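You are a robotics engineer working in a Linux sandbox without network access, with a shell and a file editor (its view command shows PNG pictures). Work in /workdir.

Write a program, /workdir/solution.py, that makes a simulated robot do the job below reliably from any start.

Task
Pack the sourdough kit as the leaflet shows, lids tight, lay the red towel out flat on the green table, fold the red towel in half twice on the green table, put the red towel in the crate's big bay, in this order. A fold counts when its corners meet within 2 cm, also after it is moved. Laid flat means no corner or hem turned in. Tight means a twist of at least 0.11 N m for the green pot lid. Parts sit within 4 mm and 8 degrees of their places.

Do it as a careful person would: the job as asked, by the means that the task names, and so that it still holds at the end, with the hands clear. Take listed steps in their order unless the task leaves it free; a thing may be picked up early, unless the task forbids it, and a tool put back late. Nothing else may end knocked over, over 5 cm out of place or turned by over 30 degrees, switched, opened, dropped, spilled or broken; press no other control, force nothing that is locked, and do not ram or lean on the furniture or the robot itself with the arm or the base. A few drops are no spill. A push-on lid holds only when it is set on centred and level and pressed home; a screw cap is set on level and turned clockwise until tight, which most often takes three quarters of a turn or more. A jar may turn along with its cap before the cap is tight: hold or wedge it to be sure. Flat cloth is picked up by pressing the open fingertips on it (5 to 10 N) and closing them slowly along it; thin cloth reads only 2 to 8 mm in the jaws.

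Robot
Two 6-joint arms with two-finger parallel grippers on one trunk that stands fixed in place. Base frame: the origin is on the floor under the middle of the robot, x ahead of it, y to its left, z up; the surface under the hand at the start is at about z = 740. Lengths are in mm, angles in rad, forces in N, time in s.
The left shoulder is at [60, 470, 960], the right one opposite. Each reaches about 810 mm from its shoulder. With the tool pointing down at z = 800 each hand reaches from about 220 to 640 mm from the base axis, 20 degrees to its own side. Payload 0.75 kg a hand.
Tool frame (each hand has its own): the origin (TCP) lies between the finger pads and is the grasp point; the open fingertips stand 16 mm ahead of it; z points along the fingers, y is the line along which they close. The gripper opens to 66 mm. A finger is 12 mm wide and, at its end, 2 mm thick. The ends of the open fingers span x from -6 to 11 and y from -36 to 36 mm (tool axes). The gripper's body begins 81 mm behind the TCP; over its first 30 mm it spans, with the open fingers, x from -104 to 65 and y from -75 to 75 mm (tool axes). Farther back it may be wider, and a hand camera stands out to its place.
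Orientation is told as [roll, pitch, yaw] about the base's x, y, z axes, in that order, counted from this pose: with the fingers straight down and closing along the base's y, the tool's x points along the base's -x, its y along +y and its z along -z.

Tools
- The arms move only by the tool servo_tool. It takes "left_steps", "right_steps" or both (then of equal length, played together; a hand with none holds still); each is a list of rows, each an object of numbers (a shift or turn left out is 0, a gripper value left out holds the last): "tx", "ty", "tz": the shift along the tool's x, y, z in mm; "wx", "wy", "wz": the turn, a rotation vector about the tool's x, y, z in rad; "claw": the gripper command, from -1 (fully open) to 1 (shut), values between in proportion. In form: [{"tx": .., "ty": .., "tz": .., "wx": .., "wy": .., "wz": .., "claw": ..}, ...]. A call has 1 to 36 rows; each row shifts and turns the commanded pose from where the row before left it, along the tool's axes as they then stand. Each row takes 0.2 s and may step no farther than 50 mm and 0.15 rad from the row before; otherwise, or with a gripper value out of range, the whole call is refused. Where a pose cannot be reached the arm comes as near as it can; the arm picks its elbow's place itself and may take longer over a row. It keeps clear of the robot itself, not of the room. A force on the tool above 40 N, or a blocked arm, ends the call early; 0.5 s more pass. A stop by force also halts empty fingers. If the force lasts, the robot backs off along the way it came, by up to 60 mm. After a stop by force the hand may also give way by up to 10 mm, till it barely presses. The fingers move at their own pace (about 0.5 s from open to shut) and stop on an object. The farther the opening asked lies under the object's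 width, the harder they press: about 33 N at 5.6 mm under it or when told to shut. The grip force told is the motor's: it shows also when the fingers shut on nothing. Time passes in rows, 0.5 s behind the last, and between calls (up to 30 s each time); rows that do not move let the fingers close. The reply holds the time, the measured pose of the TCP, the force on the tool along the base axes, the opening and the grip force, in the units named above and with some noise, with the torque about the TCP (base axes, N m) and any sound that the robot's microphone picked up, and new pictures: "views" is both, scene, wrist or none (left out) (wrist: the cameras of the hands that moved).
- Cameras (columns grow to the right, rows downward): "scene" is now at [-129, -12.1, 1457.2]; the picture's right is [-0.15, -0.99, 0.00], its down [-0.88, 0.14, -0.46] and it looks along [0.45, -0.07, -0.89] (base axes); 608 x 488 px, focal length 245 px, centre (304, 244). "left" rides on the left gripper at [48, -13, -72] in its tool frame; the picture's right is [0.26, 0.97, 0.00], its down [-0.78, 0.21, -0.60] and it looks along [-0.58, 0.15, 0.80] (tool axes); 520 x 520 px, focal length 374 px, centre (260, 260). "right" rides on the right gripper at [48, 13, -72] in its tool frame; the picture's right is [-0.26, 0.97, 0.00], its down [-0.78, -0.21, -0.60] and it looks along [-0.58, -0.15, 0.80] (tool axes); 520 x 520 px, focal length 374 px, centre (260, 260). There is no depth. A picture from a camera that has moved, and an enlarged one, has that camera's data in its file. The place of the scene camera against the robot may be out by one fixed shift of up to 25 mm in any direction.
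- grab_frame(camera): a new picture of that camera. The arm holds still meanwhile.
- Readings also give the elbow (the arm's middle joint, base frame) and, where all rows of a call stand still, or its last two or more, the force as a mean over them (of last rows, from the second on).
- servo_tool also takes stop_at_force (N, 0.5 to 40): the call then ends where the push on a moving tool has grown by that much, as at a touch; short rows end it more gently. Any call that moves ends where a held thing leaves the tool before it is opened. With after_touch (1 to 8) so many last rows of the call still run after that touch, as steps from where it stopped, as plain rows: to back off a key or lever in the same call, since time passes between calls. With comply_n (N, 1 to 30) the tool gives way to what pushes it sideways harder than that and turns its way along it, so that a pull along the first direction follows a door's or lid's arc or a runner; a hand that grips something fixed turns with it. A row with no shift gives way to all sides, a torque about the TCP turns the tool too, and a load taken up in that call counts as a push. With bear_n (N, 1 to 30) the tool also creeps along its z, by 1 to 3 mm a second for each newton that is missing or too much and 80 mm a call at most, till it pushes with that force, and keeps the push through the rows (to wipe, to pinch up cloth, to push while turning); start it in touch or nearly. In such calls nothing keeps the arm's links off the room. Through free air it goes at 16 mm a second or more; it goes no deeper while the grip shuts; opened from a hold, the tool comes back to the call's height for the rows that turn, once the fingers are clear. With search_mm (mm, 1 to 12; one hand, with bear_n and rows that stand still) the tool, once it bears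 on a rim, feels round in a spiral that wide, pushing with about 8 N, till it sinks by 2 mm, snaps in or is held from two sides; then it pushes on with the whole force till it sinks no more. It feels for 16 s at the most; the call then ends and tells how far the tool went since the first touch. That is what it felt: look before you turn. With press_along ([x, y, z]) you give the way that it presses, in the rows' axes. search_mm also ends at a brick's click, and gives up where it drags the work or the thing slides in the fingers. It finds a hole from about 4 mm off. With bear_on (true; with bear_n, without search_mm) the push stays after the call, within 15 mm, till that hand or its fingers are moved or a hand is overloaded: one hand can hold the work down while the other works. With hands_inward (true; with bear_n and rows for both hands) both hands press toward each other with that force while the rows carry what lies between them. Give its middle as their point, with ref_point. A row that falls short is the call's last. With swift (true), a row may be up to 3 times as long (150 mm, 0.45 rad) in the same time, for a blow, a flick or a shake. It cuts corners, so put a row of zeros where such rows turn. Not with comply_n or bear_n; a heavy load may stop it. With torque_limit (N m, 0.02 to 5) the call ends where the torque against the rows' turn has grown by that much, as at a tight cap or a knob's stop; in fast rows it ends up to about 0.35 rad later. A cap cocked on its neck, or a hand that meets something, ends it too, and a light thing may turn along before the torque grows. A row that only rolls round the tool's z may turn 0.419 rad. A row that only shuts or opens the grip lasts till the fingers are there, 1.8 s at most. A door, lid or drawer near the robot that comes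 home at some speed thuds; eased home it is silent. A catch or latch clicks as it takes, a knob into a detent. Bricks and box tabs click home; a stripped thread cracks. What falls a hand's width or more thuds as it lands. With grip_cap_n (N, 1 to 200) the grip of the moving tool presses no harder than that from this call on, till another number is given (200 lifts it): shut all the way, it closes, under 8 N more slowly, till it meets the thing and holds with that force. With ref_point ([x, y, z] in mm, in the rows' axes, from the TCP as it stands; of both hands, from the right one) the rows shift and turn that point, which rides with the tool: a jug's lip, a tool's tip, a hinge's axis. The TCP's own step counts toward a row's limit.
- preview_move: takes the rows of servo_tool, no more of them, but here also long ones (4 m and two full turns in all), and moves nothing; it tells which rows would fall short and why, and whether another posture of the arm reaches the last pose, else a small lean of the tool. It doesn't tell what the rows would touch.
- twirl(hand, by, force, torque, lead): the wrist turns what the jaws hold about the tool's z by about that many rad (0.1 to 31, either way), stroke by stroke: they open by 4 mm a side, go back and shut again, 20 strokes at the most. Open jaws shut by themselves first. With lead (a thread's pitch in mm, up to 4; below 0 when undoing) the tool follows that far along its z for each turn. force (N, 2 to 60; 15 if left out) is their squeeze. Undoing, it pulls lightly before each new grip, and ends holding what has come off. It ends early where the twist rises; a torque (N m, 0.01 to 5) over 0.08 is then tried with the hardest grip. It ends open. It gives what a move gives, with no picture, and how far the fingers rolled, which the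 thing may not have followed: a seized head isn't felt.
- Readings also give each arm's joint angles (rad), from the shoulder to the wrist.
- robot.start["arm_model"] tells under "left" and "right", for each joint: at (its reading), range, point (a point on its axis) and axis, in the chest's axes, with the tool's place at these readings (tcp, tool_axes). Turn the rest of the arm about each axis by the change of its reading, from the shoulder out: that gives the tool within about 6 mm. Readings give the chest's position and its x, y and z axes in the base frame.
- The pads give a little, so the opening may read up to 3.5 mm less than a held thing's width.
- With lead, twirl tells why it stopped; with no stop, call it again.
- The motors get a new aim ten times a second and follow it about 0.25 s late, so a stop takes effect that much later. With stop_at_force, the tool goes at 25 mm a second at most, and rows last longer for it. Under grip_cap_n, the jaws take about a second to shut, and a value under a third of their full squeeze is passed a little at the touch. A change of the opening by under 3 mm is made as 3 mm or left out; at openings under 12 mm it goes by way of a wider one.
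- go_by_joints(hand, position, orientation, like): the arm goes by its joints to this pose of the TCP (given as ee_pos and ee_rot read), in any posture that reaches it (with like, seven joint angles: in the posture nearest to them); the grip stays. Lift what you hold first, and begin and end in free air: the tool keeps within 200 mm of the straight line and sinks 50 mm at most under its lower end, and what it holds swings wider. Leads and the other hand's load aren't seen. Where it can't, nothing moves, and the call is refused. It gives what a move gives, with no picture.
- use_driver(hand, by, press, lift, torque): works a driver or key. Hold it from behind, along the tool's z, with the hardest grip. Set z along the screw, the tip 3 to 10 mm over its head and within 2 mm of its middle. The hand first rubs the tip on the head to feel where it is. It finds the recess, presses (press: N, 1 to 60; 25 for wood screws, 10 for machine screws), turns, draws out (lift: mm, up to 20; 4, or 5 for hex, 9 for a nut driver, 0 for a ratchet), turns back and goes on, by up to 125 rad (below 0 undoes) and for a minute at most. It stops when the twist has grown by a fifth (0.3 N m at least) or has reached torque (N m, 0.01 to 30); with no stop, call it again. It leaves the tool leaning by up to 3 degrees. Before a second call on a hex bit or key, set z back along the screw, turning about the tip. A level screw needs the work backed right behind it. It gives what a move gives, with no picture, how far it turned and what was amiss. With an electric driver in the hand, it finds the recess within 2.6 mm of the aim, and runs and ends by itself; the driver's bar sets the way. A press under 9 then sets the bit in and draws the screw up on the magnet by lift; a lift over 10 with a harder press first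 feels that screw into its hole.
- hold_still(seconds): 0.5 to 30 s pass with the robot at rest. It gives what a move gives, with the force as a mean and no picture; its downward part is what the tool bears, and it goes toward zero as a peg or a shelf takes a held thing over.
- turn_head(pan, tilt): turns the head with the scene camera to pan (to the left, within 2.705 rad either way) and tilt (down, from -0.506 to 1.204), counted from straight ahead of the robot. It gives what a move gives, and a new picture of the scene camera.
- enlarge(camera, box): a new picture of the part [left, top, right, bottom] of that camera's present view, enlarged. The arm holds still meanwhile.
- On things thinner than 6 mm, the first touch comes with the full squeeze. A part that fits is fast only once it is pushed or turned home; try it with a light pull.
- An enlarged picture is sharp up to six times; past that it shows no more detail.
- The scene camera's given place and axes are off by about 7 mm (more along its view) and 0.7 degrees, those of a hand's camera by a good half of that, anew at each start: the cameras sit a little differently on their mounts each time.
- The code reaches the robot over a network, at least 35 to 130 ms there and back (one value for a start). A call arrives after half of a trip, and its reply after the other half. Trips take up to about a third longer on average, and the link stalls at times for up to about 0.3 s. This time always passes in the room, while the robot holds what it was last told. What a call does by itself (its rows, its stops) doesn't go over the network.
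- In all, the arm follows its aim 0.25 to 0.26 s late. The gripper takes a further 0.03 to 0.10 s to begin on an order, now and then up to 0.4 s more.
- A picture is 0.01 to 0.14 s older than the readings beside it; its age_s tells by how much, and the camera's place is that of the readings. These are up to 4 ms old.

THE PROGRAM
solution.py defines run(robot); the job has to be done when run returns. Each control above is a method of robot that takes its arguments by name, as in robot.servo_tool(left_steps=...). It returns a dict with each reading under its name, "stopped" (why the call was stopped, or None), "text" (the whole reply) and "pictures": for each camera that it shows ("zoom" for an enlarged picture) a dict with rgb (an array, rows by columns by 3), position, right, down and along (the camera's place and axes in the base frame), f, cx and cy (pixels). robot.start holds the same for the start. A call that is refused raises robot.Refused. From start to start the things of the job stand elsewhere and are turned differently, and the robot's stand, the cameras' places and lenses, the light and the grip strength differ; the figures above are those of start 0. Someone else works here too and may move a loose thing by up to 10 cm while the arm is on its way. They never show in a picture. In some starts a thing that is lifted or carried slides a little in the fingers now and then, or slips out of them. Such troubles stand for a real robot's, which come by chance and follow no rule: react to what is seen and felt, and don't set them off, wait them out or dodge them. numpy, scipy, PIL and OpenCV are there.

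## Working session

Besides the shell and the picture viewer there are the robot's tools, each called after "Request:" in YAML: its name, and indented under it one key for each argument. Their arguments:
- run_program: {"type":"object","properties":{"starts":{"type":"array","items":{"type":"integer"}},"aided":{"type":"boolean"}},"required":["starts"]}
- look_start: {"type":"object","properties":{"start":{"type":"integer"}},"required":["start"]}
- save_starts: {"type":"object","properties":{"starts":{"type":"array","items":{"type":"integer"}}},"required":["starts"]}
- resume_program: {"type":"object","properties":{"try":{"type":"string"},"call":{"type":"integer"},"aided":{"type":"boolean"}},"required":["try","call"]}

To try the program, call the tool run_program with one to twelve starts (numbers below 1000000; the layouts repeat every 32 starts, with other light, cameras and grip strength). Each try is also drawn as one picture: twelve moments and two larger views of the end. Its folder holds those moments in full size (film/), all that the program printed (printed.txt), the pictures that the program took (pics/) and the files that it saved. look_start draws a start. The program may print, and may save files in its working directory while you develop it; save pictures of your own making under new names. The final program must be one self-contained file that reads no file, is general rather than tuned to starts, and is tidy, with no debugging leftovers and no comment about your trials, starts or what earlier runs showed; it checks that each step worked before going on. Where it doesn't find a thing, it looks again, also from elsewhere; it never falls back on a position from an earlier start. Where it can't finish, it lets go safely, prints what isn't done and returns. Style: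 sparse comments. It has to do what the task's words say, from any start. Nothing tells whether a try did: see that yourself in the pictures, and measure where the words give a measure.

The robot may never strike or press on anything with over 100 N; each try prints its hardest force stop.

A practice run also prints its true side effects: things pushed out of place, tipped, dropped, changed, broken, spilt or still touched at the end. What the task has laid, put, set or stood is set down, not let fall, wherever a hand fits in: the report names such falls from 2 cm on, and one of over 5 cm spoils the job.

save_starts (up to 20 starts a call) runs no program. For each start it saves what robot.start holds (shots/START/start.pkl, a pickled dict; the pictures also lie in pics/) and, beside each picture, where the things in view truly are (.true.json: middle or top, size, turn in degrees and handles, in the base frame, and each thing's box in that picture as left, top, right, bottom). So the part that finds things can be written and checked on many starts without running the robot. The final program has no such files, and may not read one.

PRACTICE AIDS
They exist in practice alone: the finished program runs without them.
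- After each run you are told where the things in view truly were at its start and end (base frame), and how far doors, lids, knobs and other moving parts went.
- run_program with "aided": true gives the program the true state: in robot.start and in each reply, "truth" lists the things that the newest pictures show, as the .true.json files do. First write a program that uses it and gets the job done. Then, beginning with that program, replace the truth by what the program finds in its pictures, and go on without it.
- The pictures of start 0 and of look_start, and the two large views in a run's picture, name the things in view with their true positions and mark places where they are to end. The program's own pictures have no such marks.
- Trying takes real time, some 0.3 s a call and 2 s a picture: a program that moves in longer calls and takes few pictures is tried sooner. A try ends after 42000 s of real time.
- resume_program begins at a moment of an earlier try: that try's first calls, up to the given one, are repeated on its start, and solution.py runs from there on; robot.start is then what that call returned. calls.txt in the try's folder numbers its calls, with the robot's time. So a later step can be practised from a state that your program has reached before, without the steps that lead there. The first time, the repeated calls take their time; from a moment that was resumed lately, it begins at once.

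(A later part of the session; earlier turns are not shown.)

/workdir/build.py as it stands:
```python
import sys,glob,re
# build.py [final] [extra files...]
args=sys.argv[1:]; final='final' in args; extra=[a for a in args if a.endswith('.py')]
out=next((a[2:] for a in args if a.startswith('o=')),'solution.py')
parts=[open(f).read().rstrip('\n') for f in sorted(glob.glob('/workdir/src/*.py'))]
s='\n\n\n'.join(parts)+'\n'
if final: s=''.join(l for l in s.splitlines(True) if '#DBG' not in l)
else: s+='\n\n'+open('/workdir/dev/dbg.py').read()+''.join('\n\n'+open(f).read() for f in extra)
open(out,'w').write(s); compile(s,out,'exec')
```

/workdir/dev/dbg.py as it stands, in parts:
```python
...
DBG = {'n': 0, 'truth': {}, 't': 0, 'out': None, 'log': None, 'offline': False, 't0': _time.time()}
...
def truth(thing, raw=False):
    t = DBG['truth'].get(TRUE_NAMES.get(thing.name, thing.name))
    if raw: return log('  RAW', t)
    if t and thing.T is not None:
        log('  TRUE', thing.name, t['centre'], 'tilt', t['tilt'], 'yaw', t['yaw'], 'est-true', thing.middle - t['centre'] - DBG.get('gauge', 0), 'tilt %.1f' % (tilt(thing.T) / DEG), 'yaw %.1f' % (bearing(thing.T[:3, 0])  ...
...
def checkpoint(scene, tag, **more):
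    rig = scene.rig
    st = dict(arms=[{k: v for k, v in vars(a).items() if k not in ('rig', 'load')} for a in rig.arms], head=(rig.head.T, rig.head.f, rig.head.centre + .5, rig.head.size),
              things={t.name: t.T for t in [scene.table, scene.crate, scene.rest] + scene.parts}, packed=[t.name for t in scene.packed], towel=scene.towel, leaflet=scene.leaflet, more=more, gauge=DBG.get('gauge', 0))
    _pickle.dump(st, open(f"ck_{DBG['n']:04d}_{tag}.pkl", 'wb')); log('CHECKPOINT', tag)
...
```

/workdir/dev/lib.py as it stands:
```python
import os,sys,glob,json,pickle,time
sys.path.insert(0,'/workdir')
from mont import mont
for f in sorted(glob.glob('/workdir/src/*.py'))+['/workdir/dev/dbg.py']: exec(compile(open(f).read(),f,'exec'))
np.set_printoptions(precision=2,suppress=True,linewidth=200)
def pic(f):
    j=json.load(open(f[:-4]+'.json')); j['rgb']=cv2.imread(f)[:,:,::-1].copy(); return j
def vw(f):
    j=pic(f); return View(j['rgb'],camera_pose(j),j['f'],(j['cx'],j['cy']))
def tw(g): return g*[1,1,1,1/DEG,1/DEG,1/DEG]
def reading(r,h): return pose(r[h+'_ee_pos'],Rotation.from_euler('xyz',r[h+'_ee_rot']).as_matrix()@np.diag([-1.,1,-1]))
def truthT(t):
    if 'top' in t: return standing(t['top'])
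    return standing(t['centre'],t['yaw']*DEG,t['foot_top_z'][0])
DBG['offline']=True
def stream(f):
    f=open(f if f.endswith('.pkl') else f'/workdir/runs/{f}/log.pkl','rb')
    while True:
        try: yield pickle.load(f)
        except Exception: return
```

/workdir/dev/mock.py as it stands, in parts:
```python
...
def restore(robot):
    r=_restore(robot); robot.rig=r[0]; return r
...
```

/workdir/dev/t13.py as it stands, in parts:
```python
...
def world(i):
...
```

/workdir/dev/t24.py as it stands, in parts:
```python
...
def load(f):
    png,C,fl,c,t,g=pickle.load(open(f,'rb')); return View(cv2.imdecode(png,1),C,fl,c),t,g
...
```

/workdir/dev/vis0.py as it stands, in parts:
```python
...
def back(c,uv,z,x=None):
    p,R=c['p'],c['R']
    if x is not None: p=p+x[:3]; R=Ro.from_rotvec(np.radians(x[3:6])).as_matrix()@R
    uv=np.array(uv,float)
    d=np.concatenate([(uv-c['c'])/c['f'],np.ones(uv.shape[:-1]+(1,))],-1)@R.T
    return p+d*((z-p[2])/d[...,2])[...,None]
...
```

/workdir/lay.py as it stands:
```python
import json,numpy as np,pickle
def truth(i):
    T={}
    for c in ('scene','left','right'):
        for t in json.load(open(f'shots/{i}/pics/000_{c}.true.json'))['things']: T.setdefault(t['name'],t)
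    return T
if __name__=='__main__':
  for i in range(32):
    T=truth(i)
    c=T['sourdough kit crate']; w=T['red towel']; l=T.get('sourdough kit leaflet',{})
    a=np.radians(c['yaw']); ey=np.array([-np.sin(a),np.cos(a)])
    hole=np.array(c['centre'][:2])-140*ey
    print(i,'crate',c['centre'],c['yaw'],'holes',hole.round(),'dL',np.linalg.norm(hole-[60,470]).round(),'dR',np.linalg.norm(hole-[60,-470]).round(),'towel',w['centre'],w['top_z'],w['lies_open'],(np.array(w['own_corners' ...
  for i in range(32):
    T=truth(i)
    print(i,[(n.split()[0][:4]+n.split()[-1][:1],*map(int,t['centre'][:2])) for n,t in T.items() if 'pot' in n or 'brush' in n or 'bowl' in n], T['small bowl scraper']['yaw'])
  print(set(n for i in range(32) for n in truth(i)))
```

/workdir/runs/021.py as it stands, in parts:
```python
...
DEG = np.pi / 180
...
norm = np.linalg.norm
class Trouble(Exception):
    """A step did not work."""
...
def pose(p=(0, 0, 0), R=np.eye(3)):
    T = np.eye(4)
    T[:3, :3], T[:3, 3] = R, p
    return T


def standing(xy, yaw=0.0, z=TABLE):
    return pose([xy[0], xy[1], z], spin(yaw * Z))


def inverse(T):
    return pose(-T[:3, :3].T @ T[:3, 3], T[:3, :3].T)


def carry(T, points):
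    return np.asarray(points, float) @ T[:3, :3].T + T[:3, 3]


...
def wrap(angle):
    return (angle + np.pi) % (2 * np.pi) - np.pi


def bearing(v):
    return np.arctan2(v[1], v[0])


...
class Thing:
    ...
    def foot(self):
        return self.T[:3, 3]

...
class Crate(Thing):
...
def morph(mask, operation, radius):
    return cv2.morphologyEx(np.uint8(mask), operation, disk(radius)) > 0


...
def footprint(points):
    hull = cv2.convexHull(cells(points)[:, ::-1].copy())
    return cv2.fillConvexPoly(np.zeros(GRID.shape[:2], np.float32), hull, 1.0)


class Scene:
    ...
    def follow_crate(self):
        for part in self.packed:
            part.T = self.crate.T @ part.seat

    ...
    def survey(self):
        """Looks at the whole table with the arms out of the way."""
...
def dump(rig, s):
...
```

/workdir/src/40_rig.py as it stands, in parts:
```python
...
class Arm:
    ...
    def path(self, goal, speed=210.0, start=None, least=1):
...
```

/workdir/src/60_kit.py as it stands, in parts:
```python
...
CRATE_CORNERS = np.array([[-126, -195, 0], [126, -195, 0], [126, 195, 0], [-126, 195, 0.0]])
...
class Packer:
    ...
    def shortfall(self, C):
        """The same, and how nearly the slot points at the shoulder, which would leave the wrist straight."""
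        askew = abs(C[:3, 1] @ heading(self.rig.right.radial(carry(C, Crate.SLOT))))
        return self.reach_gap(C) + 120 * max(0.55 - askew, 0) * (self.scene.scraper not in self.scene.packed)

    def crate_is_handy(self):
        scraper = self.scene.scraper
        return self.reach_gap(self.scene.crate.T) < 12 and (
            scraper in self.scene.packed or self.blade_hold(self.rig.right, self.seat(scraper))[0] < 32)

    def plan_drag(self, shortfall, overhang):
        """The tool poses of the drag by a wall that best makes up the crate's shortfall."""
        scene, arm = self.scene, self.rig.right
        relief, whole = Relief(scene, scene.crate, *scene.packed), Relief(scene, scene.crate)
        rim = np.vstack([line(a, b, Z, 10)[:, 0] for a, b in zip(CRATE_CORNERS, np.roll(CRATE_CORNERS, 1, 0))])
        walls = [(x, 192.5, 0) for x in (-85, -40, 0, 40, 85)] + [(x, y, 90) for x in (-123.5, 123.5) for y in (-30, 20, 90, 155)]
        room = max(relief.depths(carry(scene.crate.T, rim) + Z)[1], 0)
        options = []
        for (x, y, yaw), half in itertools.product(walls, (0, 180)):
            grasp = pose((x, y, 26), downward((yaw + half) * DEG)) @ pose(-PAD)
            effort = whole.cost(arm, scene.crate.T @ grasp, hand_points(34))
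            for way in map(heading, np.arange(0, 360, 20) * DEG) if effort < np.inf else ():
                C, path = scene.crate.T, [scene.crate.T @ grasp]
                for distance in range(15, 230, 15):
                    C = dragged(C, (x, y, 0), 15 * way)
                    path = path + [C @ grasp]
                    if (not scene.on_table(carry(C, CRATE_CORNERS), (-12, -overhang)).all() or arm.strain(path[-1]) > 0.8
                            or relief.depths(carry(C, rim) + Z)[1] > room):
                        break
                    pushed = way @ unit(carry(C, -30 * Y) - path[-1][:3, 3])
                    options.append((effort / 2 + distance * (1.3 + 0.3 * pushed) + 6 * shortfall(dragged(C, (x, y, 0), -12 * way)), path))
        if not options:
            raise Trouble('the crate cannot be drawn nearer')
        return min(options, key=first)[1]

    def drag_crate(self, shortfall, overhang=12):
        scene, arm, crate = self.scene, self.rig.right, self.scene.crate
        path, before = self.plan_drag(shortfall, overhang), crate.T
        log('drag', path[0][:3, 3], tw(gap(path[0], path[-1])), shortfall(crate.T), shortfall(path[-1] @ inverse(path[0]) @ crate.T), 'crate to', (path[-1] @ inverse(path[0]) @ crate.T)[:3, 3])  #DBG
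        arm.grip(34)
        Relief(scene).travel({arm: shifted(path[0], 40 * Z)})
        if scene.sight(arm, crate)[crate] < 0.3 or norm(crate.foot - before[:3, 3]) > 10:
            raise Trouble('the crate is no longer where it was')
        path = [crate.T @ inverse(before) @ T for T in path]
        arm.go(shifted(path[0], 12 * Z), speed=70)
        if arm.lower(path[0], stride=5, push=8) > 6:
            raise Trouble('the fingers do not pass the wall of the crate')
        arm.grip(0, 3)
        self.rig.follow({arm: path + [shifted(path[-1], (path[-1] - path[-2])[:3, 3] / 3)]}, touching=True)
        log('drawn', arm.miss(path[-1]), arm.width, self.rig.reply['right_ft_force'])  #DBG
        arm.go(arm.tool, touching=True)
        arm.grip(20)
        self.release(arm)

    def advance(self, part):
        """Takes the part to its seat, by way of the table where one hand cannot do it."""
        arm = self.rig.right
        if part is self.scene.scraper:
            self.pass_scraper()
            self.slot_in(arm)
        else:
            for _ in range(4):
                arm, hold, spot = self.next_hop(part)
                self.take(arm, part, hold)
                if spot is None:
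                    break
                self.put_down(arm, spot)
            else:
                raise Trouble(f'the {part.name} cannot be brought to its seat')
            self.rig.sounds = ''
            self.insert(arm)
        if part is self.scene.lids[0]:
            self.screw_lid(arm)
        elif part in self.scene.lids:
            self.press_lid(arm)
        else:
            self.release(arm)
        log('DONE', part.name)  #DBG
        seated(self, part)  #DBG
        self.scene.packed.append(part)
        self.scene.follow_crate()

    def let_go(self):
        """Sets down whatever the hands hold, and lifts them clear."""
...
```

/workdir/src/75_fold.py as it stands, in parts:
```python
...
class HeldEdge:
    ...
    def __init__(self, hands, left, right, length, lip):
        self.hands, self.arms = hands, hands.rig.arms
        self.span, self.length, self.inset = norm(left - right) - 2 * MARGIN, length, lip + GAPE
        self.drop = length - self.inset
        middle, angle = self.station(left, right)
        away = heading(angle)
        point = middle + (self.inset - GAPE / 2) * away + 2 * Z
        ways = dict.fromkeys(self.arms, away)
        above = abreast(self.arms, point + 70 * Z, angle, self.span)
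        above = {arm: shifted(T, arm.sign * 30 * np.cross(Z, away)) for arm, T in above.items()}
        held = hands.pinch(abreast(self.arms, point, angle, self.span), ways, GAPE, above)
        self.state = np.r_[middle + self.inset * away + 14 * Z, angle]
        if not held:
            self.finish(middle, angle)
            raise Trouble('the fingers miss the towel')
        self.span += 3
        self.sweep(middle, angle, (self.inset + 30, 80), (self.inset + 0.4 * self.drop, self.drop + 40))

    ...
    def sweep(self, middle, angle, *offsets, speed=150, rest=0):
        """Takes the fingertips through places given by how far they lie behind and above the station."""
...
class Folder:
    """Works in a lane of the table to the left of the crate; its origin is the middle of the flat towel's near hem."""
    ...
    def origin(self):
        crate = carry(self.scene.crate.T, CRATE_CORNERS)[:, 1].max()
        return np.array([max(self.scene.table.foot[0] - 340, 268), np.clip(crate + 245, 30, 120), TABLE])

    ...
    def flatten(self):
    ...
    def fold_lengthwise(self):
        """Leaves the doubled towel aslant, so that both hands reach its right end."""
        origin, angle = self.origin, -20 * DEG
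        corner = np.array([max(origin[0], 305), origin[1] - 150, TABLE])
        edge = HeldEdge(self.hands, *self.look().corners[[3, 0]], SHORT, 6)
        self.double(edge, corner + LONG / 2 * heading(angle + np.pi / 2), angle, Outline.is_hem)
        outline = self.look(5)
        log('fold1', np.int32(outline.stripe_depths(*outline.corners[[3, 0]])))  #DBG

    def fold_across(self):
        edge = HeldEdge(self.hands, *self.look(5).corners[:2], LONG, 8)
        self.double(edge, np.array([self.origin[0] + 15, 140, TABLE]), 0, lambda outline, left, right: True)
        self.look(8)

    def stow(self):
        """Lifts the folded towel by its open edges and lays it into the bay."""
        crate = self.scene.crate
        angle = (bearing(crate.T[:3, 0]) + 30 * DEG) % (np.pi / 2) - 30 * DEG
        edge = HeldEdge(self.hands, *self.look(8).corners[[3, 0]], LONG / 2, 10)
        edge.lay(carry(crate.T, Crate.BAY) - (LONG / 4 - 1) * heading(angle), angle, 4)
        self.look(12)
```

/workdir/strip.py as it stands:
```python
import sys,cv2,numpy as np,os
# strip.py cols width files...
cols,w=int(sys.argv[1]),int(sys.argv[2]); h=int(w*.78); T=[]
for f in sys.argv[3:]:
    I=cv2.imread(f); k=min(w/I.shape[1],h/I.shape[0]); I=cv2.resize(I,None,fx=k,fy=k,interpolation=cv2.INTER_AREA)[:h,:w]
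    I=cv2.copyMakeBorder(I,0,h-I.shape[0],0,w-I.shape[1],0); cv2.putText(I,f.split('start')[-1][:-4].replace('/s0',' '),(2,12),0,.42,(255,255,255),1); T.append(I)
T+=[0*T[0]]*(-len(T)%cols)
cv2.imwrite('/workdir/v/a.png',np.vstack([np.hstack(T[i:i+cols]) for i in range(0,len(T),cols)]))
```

```bash
cd /workdir && python3 - <<'EOF'
p='/workdir/src/75_fold.py'; s=open(p).read()
s=s.replace("self.sweep(middle, angle, (self.inset + 30, 80), (self.inset + 0.4 * self.drop, self.drop + 40))","self.sweep(middle, angle, (self.inset + 25, 80), (self.inset + 50, 180))")
s=s.replace("max(origin[0], 305), origin[1] - 150","max(origin[0], 308), origin[1] - 140")
s=s.replace("""        angle = (bearing(crate.T[:3, 0]) + 30 * DEG) % (np.pi / 2) - 30 * DEG
""","""        angle = (bearing(crate.T[:3, 0]) + 30 * DEG) % (np.pi / 2) - 30 * DEG
""")
open(p,'w').write(s)
p='/workdir/src/60_kit.py'; s=open(p).read()
s=s.replace("(-12, -overhang)","(-overhang / 2, -overhang)").replace("overhang=12","overhang=24")
open(p,'w').write(s)
EOF
cat > src/90_run.py <<'EOF'
# ---------------------------------------------------------------- the job

def crowding(C):
    """How far a crate at C reaches into the room for the towel, or lies too far off to be fetched back."""
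    return (max(carry(C, CRATE_CORNERS)[:, 1].max() + 205, 0)
            + max(norm(carry(C, Crate.BAY)[:2] - (60, -470)) - 560, 0))


def remoteness(C):
    """How far a crate at C is from where both hands reach its bay, with the pots to the right or behind."""
    gaps = []
    for quarter in (0, 90):
        slant = np.clip(wrap(bearing(C[:3, 0]) - (quarter + 14) * DEG) / DEG + 14, 4, 24)
        goal = standing((395 + 1.2 * slant, -168), (quarter + slant) * DEG) @ pose(-Crate.BAY * Y)
        gaps.append(np.sqrt(((carry(C, CRATE_CORNERS) - carry(goal, CRATE_CORNERS)) ** 2).sum(1).mean()))
    return min(gaps)
EOF
cat > dev/t30.py <<'EOF'
__name__='x'
exec(open('/workdir/dev/t13.py').read())
log=lambda *a:None
def drive(p,s,f,over,tol,n):
    out=[]
    for k in range(n):
        out.append('%.0f'%f(s.crate.T))
        if f(s.crate.T)<tol: break
        try: path=p.plan_drag(f,over)
        except Trouble as e: out.append('STUCK'); break
        s.crate.T=path[-1]@inverse(path[0])@s.crate.T
    return '>'.join(out)+' @%s %.0f'%(np.int32(s.crate.foot[:2]),bearing(s.crate.T[:3,0])/DEG)
cache=pickle.load(open('/workdir/dev/packed.pkl','rb')) if os.path.exists('/workdir/dev/packed.pkl') else {}
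for i in map(int,sys.argv[1:]):
    rig,s,p=world(i); t0=time.time(); f=s.table.foot
    s.leaflet=np.float32(footprint(f+np.array([[60,130,0],[60,540,0],[330,130,0],[330,540,0]]))*60)
    if i not in cache:
        for k in range(4):
            if p.crate_is_handy(): break
            try: path=p.plan_drag(p.shortfall,24)
            except Trouble: break
            s.crate.T=path[-1]@inverse(path[0])@s.crate.T
        cache[i]=s.crate.T; pickle.dump(cache,open('/workdir/dev/packed.pkl','wb'))
    s.crate.T=cache[i]; s.packed=list(s.parts); s.follow_crate()
    a=drive(p,s,crowding,130,15,6)
    s.towel=np.float32(footprint(np.array([[283,52,0],[283,228,0],[480,52,0],[480,228,0.]]))*15)
    print(i,int(f[1]),a,'|',drive(p,s,remoteness,130,24,12),'%.0fs'%(time.time()-t0),flush=True)
EOF
timeout 100 python3 dev/t30.py 0 1 10 11
```

```text
0 -70 17>0 @[ 569 -449] -145 | 480>299>113>29>16 @[ 494 -139] 113 3s
1 80 118>0 @[ 523 -351] -89 | 377>250>198>84>12 @[ 420 -224] 16 1s
10 80 146>0 @[ 453 -430] 61 | 254>41>7 @[ 440 -219] 21 3s
11 30 80>0 @[ 441 -411] -179 | 374>174>9 @[ 477 -144] 105 3s
```

```bash
cd /workdir && timeout 300 python3 dev/t30.py $(seq 0 31)
```

```text
0 -70 17>0 @[ 569 -449] -145 | 480>299>113>29>16 @[ 494 -139] 113 2s
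1 80 118>0 @[ 523 -351] -89 | 377>250>198>84>12 @[ 420 -224] 16 1s
2 -20 113>0 @[ 556 -418] -119 | 475>326>217>109>11 @[ 400 -220] 3 2s
3 -120 75>0 @[ 569 -441] -22 | 288>72>14 @[ 399 -219] 6 2s
4 30 73>0 @[ 426 -418] 179 | 376>175>20 @[ 500 -141] 114 3s
5 -170 0 @[ 521 -451] -90 | 423>247>68>29>17 @[ 413 -215] 5 3s
6 -120 47>0 @[ 547 -480] -107 | 480>309>169>54>22 @[ 399 -249] 2 2s
7 -70 0 @[ 443 -475] 75 | 320>110>4 @[ 471 -156] 100 2s
8 -70 3 @[ 455 -418] 168 | 349>140>5 @[ 476 -150] 104 2s
9 -120 0 @[ 443 -389] 88 | 227>11 @[ 466 -172] 96 2s
10 80 146>0 @[ 453 -430] 61 | 254>41>7 @[ 440 -219] 21 2s
11 30 80>0 @[ 441 -411] -179 | 374>174>9 @[ 477 -144] 105 2s
12 -120 0 @[ 555 -440] -128 | 497>348>170>121>27>8 @[ 470 -143] 112 3s
13 -170 0 @[ 489 -499] -168 | 461>266>73>45>39>37>37>34>35>34>36>35 @[ 445 -142] 115 5s
14 30 0 @[ 443 -355] 89 | 194>7 @[ 463 -153] 97 2s
15 -220 0 @[ 445 -524] 84 | 363>146>34>4 @[ 470 -156] 98 3s
16 30 35>0 @[ 439 -420] 176 | 369>167>12 @[ 458 -150] 99 3s
17 -20 58>0 @[ 531 -350] -90 | 382>241>182>22 @[ 384 -230] 2 1s
18 -20 0 @[ 439 -376] 87 | 216>5 @[ 464 -158] 94 2s
19 80 173>0 @[ 589 -411] 4 | 259>27>10 @[ 405 -220] 7 2s
20 -70 0 @[ 445 -433] 158 | 340>146>14 @[ 463 -147] 96 2s
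21 -120 0 @[ 439 -445] 91 | 283>67>19 @[ 448 -172] 91 3s
22 -170 0 @[ 465 -454] 160 | 361>150>38>36>34>38>35>36>35>35>35>35 @[ 447 -145] 116 4s
23 -20 64>0 @[ 549 -428] -58 | 344>147>30>9 @[ 413 -235] 5 2s
24 80 86>0 @[ 542 -389] -90 | 400>241>185>58>12 @[ 399 -219] 4 2s
25 30 78>0 @[ 449 -443] 50 | 242>44>11 @[ 450 -217] 21 3s
26 30 152>0 @[ 522 -368] -97 | 402>263>205>105>24 @[ 381 -222] 4 1s
27 -70 0 @[ 485 -457] 26 | 235>17 @[ 436 -237] 23 1s
28 -20 66>0 @[ 534 -368] -96 | 403>254>207>62>10 @[ 402 -220] 5 2s
29 30 157>0 @[ 376 -423] -174 | 404>207>6 @[ 472 -148] 110 3s
30 -20 106>0 @[ 556 -419] -116 | 470>318>216>113>12 @[ 406 -218] 5 2s
31 -170 0 @[ 455 -521] 167 | 432>228>46>34>34>36>33>36>34>36>35>37 @[ 437 -158] 104 5s
```

```bash
cd /workdir && python3 - <<'EOF'
p='/workdir/src/60_kit.py'; s=open(p).read()
s=s.replace("""    def advance(self, part):""","""    def place_crate(self, shortfall):
        for tolerance in range(18, 44, 2):
            if shortfall(self.scene.crate.T) < tolerance:
                return
            try:
                self.drag_crate(shortfall, 130)
            except Trouble as trouble:
                log('TROUBLE', trouble)  #DBG
                self.let_go()
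            self.scene.survey()
            truth(self.scene.crate)  #DBG
        raise Trouble('the crate does not go where it is needed')

    def push_crate_aside(self):
        \"\"\"Makes room for the towel, but keeps the crate within reach.\"\"\"
        self.place_crate(lambda C: max(carry(C, CRATE_CORNERS)[:, 1].max() + 210, 0)
                         + max(norm((carry(C, Crate.BAY) - self.rig.right.shoulder)[:2]) - 560, 0))

    def fetch_crate(self):
        \"\"\"Brings the bay where both hands reach it, with the pots to its right or behind it.\"\"\"
        goals = [carry(standing((395 + 1.2 * slant, -168), (quarter + slant) * DEG), CRATE_CORNERS - Crate.BAY * Y)
                 for quarter in (0, 90) for slant in range(4, 25, 2)]
        leaflet = morph(self.scene.leaflet > 0, cv2.MORPH_DILATE, 8)
        goals = np.array([goal for goal in goals if not footprint(goal)[leaflet].any()] or goals[:1])
        self.place_crate(lambda C: norm(goals - carry(C, CRATE_CORNERS), axis=(1, 2)).min() / 2)

    def advance(self, part):""")
open(p,'w').write(s)
p='/workdir/dev/t30.py'; s=open(p).read()
s=s.replace("a=drive(p,s,crowding,130,15,6)","R=[]; p.place_crate=lambda f:R.append(drive(p,s,f,130,22,12)); p.push_crate_aside()").replace("print(i,int(f[1]),a,'|',drive(p,s,remoteness,130,24,12),","p.fetch_crate(); print(i,int(f[1]),*R,")
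open(p,'w').write(s)
EOF
rm src/90_run.py
timeout 300 python3 dev/t30.py 5 6 9 12 13 15 21 22 31
cat > dev/x9.py <<'EOF'
ROUNDS = 30
def run(robot):
    rig, s, more = restore(robot); f = Folder(rig, s); p = Packer(rig, s)
    s.pots, s.lids, s.packed = [], [], [s.scraper, s.brush]
    try:
        f.flatten()
        f.fold_lengthwise(); checkpoint(s, 'fold1')
        f.fold_across(); checkpoint(s, 'fold2')
        if DBG['offline']: s.crate.T = standing((410, -228), 0.1)
        else: s.survey(); p.fetch_crate(); checkpoint(s, 'fetched')
        f.stow()
    except Trouble as e: log('TROUBLE', e)
EOF
ls runs/021_start10/ck*; timeout 250 python3 dev/mock.py runs/021_start10/ck_0172_flat.pkl 0 dev/x9.py | cut -c1-220
```

```text
5 -170 0 @[ 521 -451] -90 423>247>68>29>16 @[ 413 -215] 5 2s
6 -120 47>0 @[ 547 -480] -107 480>309>169>54>22>6 @[ 409 -226] 5 2s
9 -120 0 @[ 443 -389] 88 227>13 @[ 466 -172] 96 1s
12 -120 0 @[ 555 -440] -128 497>357>242>138>22 @[ 384 -225] 2 2s
13 -170 0 @[ 489 -499] -168 539>443>340>282>190>102>77>10 @[ 454 -232] 24 4s
15 -220 0 @[ 445 -524] 84 380>174>14 @[ 449 -212] 21 2s
21 -120 0 @[ 439 -445] 91 283>67>19 @[ 448 -172] 91 2s
22 -170 0 @[ 465 -454] 160 488>358>235>162>88>18 @[ 465 -233] 24 3s
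31 -170 0 @[ 455 -521] 167 531>396>263>167>114>34>9 @[ 440 -220] 24 3s
runs/021_start10/ck_0100_clear.pkl
runs/021_start10/ck_0155_hem.pkl
runs/021_start10/ck_0172_flat.pkl
runs/021_start10/ck_0190_fold1.pkl
runs/021_start10/ck_0208_fold2.pkl
RESUME mock 0
  look 1.00 2 [392.44 351.86 392.5  353.89] [[272, -156], [624, -156], [626, 236], [272, 236]]
  look 1.00 2 [392.44 351.86 392.5  353.89] [[272, -156], [624, -156], [626, 236], [272, 236]]
pinch left [328.75 222.21 742.  ] lean 0 [-8.    7.59 -0.  ] 2.5 50.0
pinch right [ 328.56 -142.23  742.  ] lean 0 [-6.34 -9.39  0.01] 2.5 50.0
  moved True [('left', array([0.34, 4.13, 1.01]), 2.5, 0, [0, 0, 0]), ('right', array([ 1.19, -4.39,  0.92]), 2.5, 0, [0, 0, 0])]
  moved True [('left', array([-4.77,  3.83, -4.02]), 2.5, 0, [0, 0, 0]), ('right', array([-4.04, -5.67, -2.7 ]), 2.5, 0, [0, 0, 0])]
  moved True [('left', array([ -0.93,   5.69, -10.48]), 2.5, 4, [0, 0, 0]), ('right', array([  1.08,  -5.92, -11.17]), 2.5, 0, [0, 0, 0])]
  look 0.77 78 [475.46 318.75 324.16 210.36] [[233, -140], [548, -91], [643, 218], [444, 285]]
half [[402.7812447751103, 288.3627507837914], [291.49476700598206, -90.11220154088583]] [0.41 1.12] [34 34 34 34 34 34 34 34 34 34 34 34 34 34] off [-28.07 -10.13   3.  ]
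  moved True [('left', array([-3.77,  2.47, -1.52]), 2.5, 0, [0, 0, 0]), ('right', array([ -5.91,  -7.39, -13.58]), 2.5, 0, [0, 0, 0])]
  smoothed [('left', array([-35.7 ,  12.99,  -0.01]), 50.0), ('right', array([-33.72,  -0.44,   0.01]), 50.0)]
  look 0.46 28 [418.76 165.1  353.58 176.71] [[266, -120], [429, -93], [539, 242], [368, 286]]
fold1 [34 34 34 34 34 34 34 34 34 34 34 34 34 34]
  look 0.46 28 [418.76 165.1  353.58 176.71] [[266, -120], [429, -93], [539, 242], [368, 286]]
pinch left [271.12 -60.61 742.  ] lean 27 [-3.9   4.84 -0.05] 2.5 50.0
pinch right [406.46 -38.66 742.  ] lean 16 [-9.17 -7.77 -0.  ] 2.5 50.0
  moved True [('left', array([ 3.91,  3.17, -0.09]), 2.5, 23, [0, 0, 0]), ('right', array([-5.63,  0.47,  7.16]), 2.5, 18, [0, 0, 0])]
  moved True [('left', array([-8.46, -4.42, -8.67]), 2.5, 16, [0, 0, 0]), ('right', array([2.18, 5.97, 0.96]), 2.5, 30, [0, 0, 0])]
  moved True [('left', array([ -4.48,  -4.77, -11.76]), 2.5, 16, [0, 0, 0]), ('right', array([  6.44,   5.3 , -11.25]), 2.5, 38, [0, 0, 0])]
  look 0.42 54 [172.69 453.07 234.26 253.03] [[201, 16], [652, 64], [535, 267], [311, 149]]
half [[257.99018857332464, 116.27320125760423], [241.59973779763948, 34.62616052738832]] [ 3.15 13.44] [34 34 34 34 34 34 34 34 34 34 34 34 34 34] off [-33.21 -64.55   3.  ]
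  moved True [('left', array([-13.  ,  -3.33, -13.82]), 2.5, 19, [0, 0, 0]), ('right', array([  1.74,   4.2 , -10.69]), 2.5, 26, [0, 0, 0])]
  smoothed [('left', array([-40.09,  15.32,  -0.02]), 50.0), ('right', array([-28.88,  -3.03,   0.01]), 50.0)]
  look 0.20 26 [193.71 145.27 154.5  135.28] [[366, -49], [436, 78], [314, 173], [219, 76]]
  look 0.20 26 [193.69 145.13 154.35 135.73] [[366, -49], [436, 77], [315, 173], [219, 76]]
pinch left [269.63 113.2  742.  ] lean 21 [-8.06  9.6  -0.1 ] 2.5 50.0
pinch right [395.25   5.16 742.  ] lean 25 [-2.5  -3.87 -0.  ] 2.5 50.0
  moved True [('left', array([-1.28,  2.2 ,  0.06]), 2.5, 18, [0, 0, 0]), ('right', array([ 0.99, -6.07, -4.09]), 2.5, 36, [0, 0, 0])]
  moved True [('left', array([ -2.93,   6.12, -17.46]), 2.5, 39, [0, 0, 0]), ('right', array([  1.87,  -5.14, -14.12]), 2.5, 15, [0, 0, 0])]
  moved True [('left', array([-7.15,  4.15, -8.99]), 2.5, 31, [0, 0, 0]), ('right', array([ -5.47,  -5.18, -15.44]), 2.5, 14, [0, 0, 0])]
  smoothed [('left', array([-34.67,   7.56,  -5.01]), 50.0), ('right', array([-36.58,  -9.67,  -5.  ]), 50.0)]
  look 0.19 31 [206.2   97.19 190.84 133.71] [[402, -238], [499, -231], [481, -41], [347, -39]]
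time 108.00000000000071
```

```bash
cd /workdir && python3 build.py dev/state.py dev/x9.py
```

```text
(no output)
```

Request:
resume_program:
  try: "021_start10"
  call: 172
  aided: true

```text
start 10: the program ran to its end; ended at 479 s after 111 calls; force stops 0; side effects: sk flour lid is still touched; sk seed lid is still touched; sk salt is still touched; sk salt lid is still touched; sk brush is still touched; sk rest is still touched; picture: runs/025_start10/film.png
truly, at the start (base frame, mm): sourdough kit crate middle [568.0, -272.0, 758.0], turned 57.0 degrees; starter pot middle [577.0, 436.0, 771.0], turned -83.0 degrees; flour pot middle [328.0, 559.0, 768.0], turned 99.0 degrees; seed pot middle [663.0, 446.0, 765.0], turned -128.0 degrees; salt pot middle [674.0, 184.0, 762.0], turned -143.0 degrees; round flour brush middle [582.0, 232.0, 768.0], turned -7.0 degrees; small bowl scraper middle [305.0, 435.0, 776.0], turned -86.0 degrees; green pot lid middle [409.0, 451.0, 747.0], turned -75.0 degrees; yellow pot lid middle [494.0, 332.0, 747.0], turned 78.0 degrees; purple pot lid middle [353.0, 287.0, 747.0], turned -14.0 degrees; blue pot lid middle [599.0, 100.0, 747.0], turned 80.0 degrees; red towel middle [406.0, 58.0, 758.0], its own corners [[461.0, 75.0, 741.0], [524.0, 0.0, 759.0], [342.0, 39.0, 741.0], [322.0, 189.0, 741.0]], 29% lying open; green table top [600.0, 80.0, 740.0], turned -90.0 degrees; crate's big bay top [516.0, -238.0, 745.0], turned 57.0 degrees; scraper rest middle [305.0, 435.0, 749.0], turned -86.0 degrees
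truly, at the end (base frame, mm): sourdough kit crate middle [447.0, -214.0, 758.0], turned 23.0 degrees; starter pot middle [583.0, 504.0, 771.0], turned -83.0 degrees; flour pot middle [328.0, 559.0, 768.0], turned 99.0 degrees; seed pot middle [663.0, 446.0, 765.0], turned -128.0 degrees; salt pot middle [27.0, 117.0, 855.0], turned 152.0 degrees; round flour brush middle [-39.0, 160.0, 861.0], turned -84.0 degrees; small bowl scraper middle [-41.0, 95.0, 863.0], turned -104.0 degrees; green pot lid middle [409.0, 451.0, 747.0], turned -75.0 degrees; yellow pot lid middle [25.0, 163.0, 840.0], turned -3.0 degrees; purple pot lid middle [25.0, 227.0, 840.0], turned -81.0 degrees; blue pot lid middle [91.0, 103.0, 840.0], turned 40.0 degrees; red towel middle [306.0, 171.0, 742.0], its own corners [[329.0, 237.0, 765.0], [268.0, 203.0, 772.0], [232.0, 227.0, 665.0], [241.0, 196.0, 672.0]], 23% lying open; green table top [600.0, 80.0, 740.0], turned -90.0 degrees; crate's big bay top [423.0, -156.0, 745.0], turned 23.0 degrees
```

```bash
cd /workdir; grep -v "sight\|find" runs/025_start10/out.txt | sed -e 's/array//g' -e 's/\[(\[[0-9]*, .*//' | cut -c1-230; python3 strip.py 4 450 runs/025_start10/s*.jpg
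```

```text
0 0s RESUME 021_start10:172 312.6
3 314s   look area 1.012 flaw 6.5 [396.3 358.1 392.7 353.7] [[268, -134], [626, -133], [622, 259], [268, 262]] 
3 314s   CLOTH  [[264, -130, 741], [616, -122, 746], [618, 262, 741], [266, 267, 746]] 1.0 757.0 {}
5 314s   look area 1.011 flaw 6.6 [396.2 358.1 392.7 353.6] [[268, -134], [626, -133], [622, 259], [268, 262]] 
5 314s   CLOTH  [[264, -130, 741], [616, -122, 746], [618, 262, 741], [266, 267, 746]] 1.0 757.0 {}
10 325s pinch left [324.6 248.1 742. ] lean 0 [-10.1   0.1  -1. ] 5.8 50.0
10 325s pinch right [ 324.2 -120.1  742. ] lean 0 [-10.6   1.7  -0.9] 6.0 50.0
12 328s   moved True [('left', ([ 0.3,  0.1, -0.3]), 2.5, 0, [0.6, -0.6, -4.0]), ('right', ([-0.7, -0.2, -1.2]), 2.2, 0, [-0.1, 0.7, -3.7])]
13 331s   moved True [('left', ([0.8, 0.6, 0.7]), 2.2, 0, [5.7, -3.2, 1.9]), ('right', ([ 0.4,  0. , -0.1]), 2.2, 0, [5.9, 13.1, 4.5])]
14 331s   CLOTH hung [[229, -46, 1040], [252, -39, 744], [394, 312, 747], [368, 328, 1038]] 0.07 1065.0 {}
15 334s   moved True [('left', ([-0.6, -0.6,  1.7]), 2.2, 4, [-13.1, 5.0, -1.1]), ('right', ([0.4, 0.2, 0. ]), 2.2, 0, [-10.1, -7.8, -0.9])]
17 334s   look area 1.028 flaw 71.7 [386.4 410.7 452.1 274.5] [[233, -48], [621, -181], [715, 260], [441, 277]] 
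17 334s   CLOTH  [[455, -127, 864], [325, -41, 741], [409, 311, 741], [596, 244, 862]] 0.63 890.0 {}
17 334s half [[407.1719438786164, 307.1317283651225], [286.79622734790365, -11.198614623873222]] [ 6.  12.9] [33 33 32 34 34 34 34 34 34 34 35 34 33 34] off [-28.2  38.7   3. ]
18 338s   moved True [('left', ([0.6, 1.4, 0.2]), 2.2, 0, [2.2, -1.3, -3.7]), ('right', ([0.1, 1.6, 0.8]), 2.2, 0, [-0.7, -0.1, 2.8])]
19 338s   CLOTH laid [[319, -48, 746], [340, -39, 741], [391, 324, 741], [459, 322, 743]] 0.5 771.0 {}
21 341s   smoothed [('left', ([-22.1,   8.8,   0.5]), 49.0), ('right', ([-16.8,   7. ,   0.3]), 48.5)]
25 348s   look area 0.518 flaw 25.0 [379.1 175.4 408.9 196.1] [[251, -26], [411, -96], [543, 290], [353, 338]] 
25 348s   CLOTH  [[277, -30, 746], [300, -22, 741], [352, 337, 741], [405, 337, 741]] 0.51 770.0 {}
25 348s fold1 [33 33 32 34 33 34 33 37 38 42 44 44 47 36]
25 348s CHECKPOINT fold1
27 348s   look area 0.518 flaw 25.3 [379.1 175.4 408.6 196. ] [[251, -26], [411, -96], [543, 289], [353, 338]] 
27 348s   CLOTH  [[277, -30, 746], [300, -22, 741], [352, 337, 741], [405, 337, 741]] 0.51 770.0 {}
31 359s   ! servo_tool {'left hand out of reach, approached as far as the arm can': "row 6 (row 6: the arm would meet the robot's body; short by 9.0 mm and 0.017 rad)"}
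32 360s pinch left [287.2  21.3 742. ] lean 25 [-1.  -3.2  0.7] 2.2 50.0
32 360s pinch right [422.1 -38.  742. ] lean 21 [-2.3 -1.9  1.5] 2.2 50.0
34 364s   moved True [('left', ([-0. ,  3.4, -0.4]), 2.2, 21, [0.0, -0.6, -4.6]), ('right', ([-3.1,  2.7,  2.6]), 2.2, 29, [11.1, 10.8, 0.8])]
35 369s   moved True [('left', ([-0.8,  5.7, -3.4]), 2.2, 16, [3.6, -3.1, 2.3]), ('right', ([-3.6, -0.4,  0.8]), 2.0, 30, [1.4, 3.7, -1.0])]
36 369s   CLOTH hung [[174, 218, 1085], [207, 219, 1051], [215, 254, 754], [231, 208, 744]] 0.1 1114.0 {}
37 373s   moved True [('left', ([-2.4,  2.4, -2.2]), 2.2, 16, [-6.5, 2.2, 0.4]), ('right', ([-2.1,  0.7,  2.9]), 2.0, 36, [-11.3, -10.7, -0.6])]
39 373s   look area 0.592 flaw 11.4 [185.9 429.8 209.8 405.4] [[225, 44], [654, 81], [626, 289], [225, 230]] 
39 373s   CLOTH  [[439, 215, 884], [461, 216, 856], [234, 249, 716], [238, 214, 710]] 0.33 919.0 {}
39 373s half [[225.55875952436992, 244.2991658170263], [225.41143213205433, 55.68572206652249]] [8.1 0.7] [ 0 45 44  0  0  0  0  0  0  0  0  0  0  0] off [-57.5  10.    3. ]
41 385s   ! servo_tool {'left hand out of reach, approached as far as the arm can': "row 15 (row 15: the arm would meet the robot's body; short by 1.0 mm and 0.105 rad)"}
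41 385s   moved False [('left', ([  1.5, -10.1,   4.1]), 2.2, 40, [1.7, -2.6, 2.2]), ('right', ([-0.5,  2.4,  6.4]), 2.0, 30, [0.9, 2.6, 2.3])]
43 386s   ! servo_tool {'left hand out of reach, approached as far as the arm can': "row 1 (row 1: the arm would meet the robot's body; short by 5.0 mm and 0.052 rad)"}
44 386s   CLOTH laid [[291, 205, 763], [276, 194, 767], [232, 226, 669], [243, 196, 675]] 0.22 789.0 {}
45 387s   ! servo_tool {'left hand out of reach, approached as far as the arm can': "row 1 (row 1: the arm would meet the robot's body; short by 6.0 mm and 0.052 rad)"}
46 388s   ! servo_tool {'left hand out of reach, approached as far as the arm can': "row 1 (row 1: the arm would meet the robot's body; short by 5.0 mm and 0.0 rad)"}
46 388s   smoothed [('left', ([ 0.6, -8.9, 17.3]), 12.2), ('right', ([ 0.7,  5.1, 20. ]), 12.0)]
50 396s   look area 0.240 flaw 27.0 [168.2 209.9 214.3 164.3] [[223, 42], [422, 106], [354, 309], [223, 210]] 
50 396s   CLOTH  [[329, 237, 765], [268, 203, 772], [232, 227, 665], [241, 196, 672]] 0.23 780.0 {}
50 396s CHECKPOINT fold2
56 396s drag [ 467.4 -481.2  777.7] [-111.9  194.4    0.    -0.    -0.   -38.7] 239.2308175303602 34.90718699082596 crate to [ 473.7 -246.8  740. ]
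61 406s      lower [-1.1  1.   7.3] 0.3
62 407s      lower [-0.3  1.3  1.7] 0.0
63 408s      lower [1.1 1.3 0.1] 0.6
65 413s drawn [0.4 0.4 0.4] 5.8 [1.9, -0.5, -5.1]
76 422s   TRUE crate [471.0, -242.0, 758.0] tilt 0 yaw 26.0 est-true [ 1.4 -1.3 -0. ] tilt 0.0 yaw 25.7 {}
76 422s drag [ 316.5 -111.4  777.7] [-22.4  38.9   0.    0.    0.   -2. ] 35.84481104464111 9.220787683688306 crate to [ 446.8 -215.8  740. ]
82 434s      lower [-0.2  0.9  7.2] 0.6
83 434s      lower [-0.2  0.7  2.5] 0.9
84 435s      lower [-0.8  0.2 -0.6] 0.7
86 438s drawn [ 8.  -4.5 -0.9] 5.8 [-1.1, -9.2, 0.1]
97 448s   TRUE crate [447.0, -214.0, 758.0] tilt 0 yaw 23.0 est-true [ 1.5 -0.7 -0. ] tilt 0.0 yaw 22.7 {}
97 448s CHECKPOINT fetched
99 448s   look area 0.240 flaw 26.7 [169.1 209.5 213.4 163.7] [[223, 42], [422, 106], [354, 308], [223, 211]] 
99 448s   CLOTH  [[329, 237, 765], [268, 203, 772], [232, 227, 665], [241, 196, 672]] 0.23 780.0 {}
103 464s   ! servo_tool {'left hand out of reach, approached as far as the arm can': "row 36 (row 36: the arm would meet the robot's body; short by 2.0 mm and 0.105 rad)"}
104 465s   ! servo_tool {'left hand out of reach, approached as far as the arm can': "row 1 (row 1: the arm would meet the robot's body; short by 2.0 mm and 0.052 rad)"}
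105 467s pinch left [283.3 197.6 742. ] lean 43 [-9.2  5.4 50.5] 0.0 50.0
105 467s pinch right [283.2  56.5 742. ] lean 29 [-4.   0.9 51.8] 0.0 50.0
106 468s   ! servo_tool {'left hand out of reach, approached as far as the arm can': "row 5 (row 5: the arm would meet the robot's body; short by 2.0 mm and 0.105 rad)"}
107 469s   ! servo_tool {'left hand out of reach, approached as far as the arm can': "row 1 (row 1: the arm would meet the robot's body; short by 2.0 mm and 0.052 rad)"}
108 471s   ! servo_tool {'left hand out of reach, approached as far as the arm can': "row 1 (row 1: the arm would meet the robot's body; short by 5.0 mm and 0.0 rad)"}
108 471s   smoothed [('left', ([-8.4,  4.3, 46.3]), 12.0), ('right', ([ 0.7, 16.3, 59.5]), 12.0)]
110 479s TROUBLE the fingers miss the towel
```

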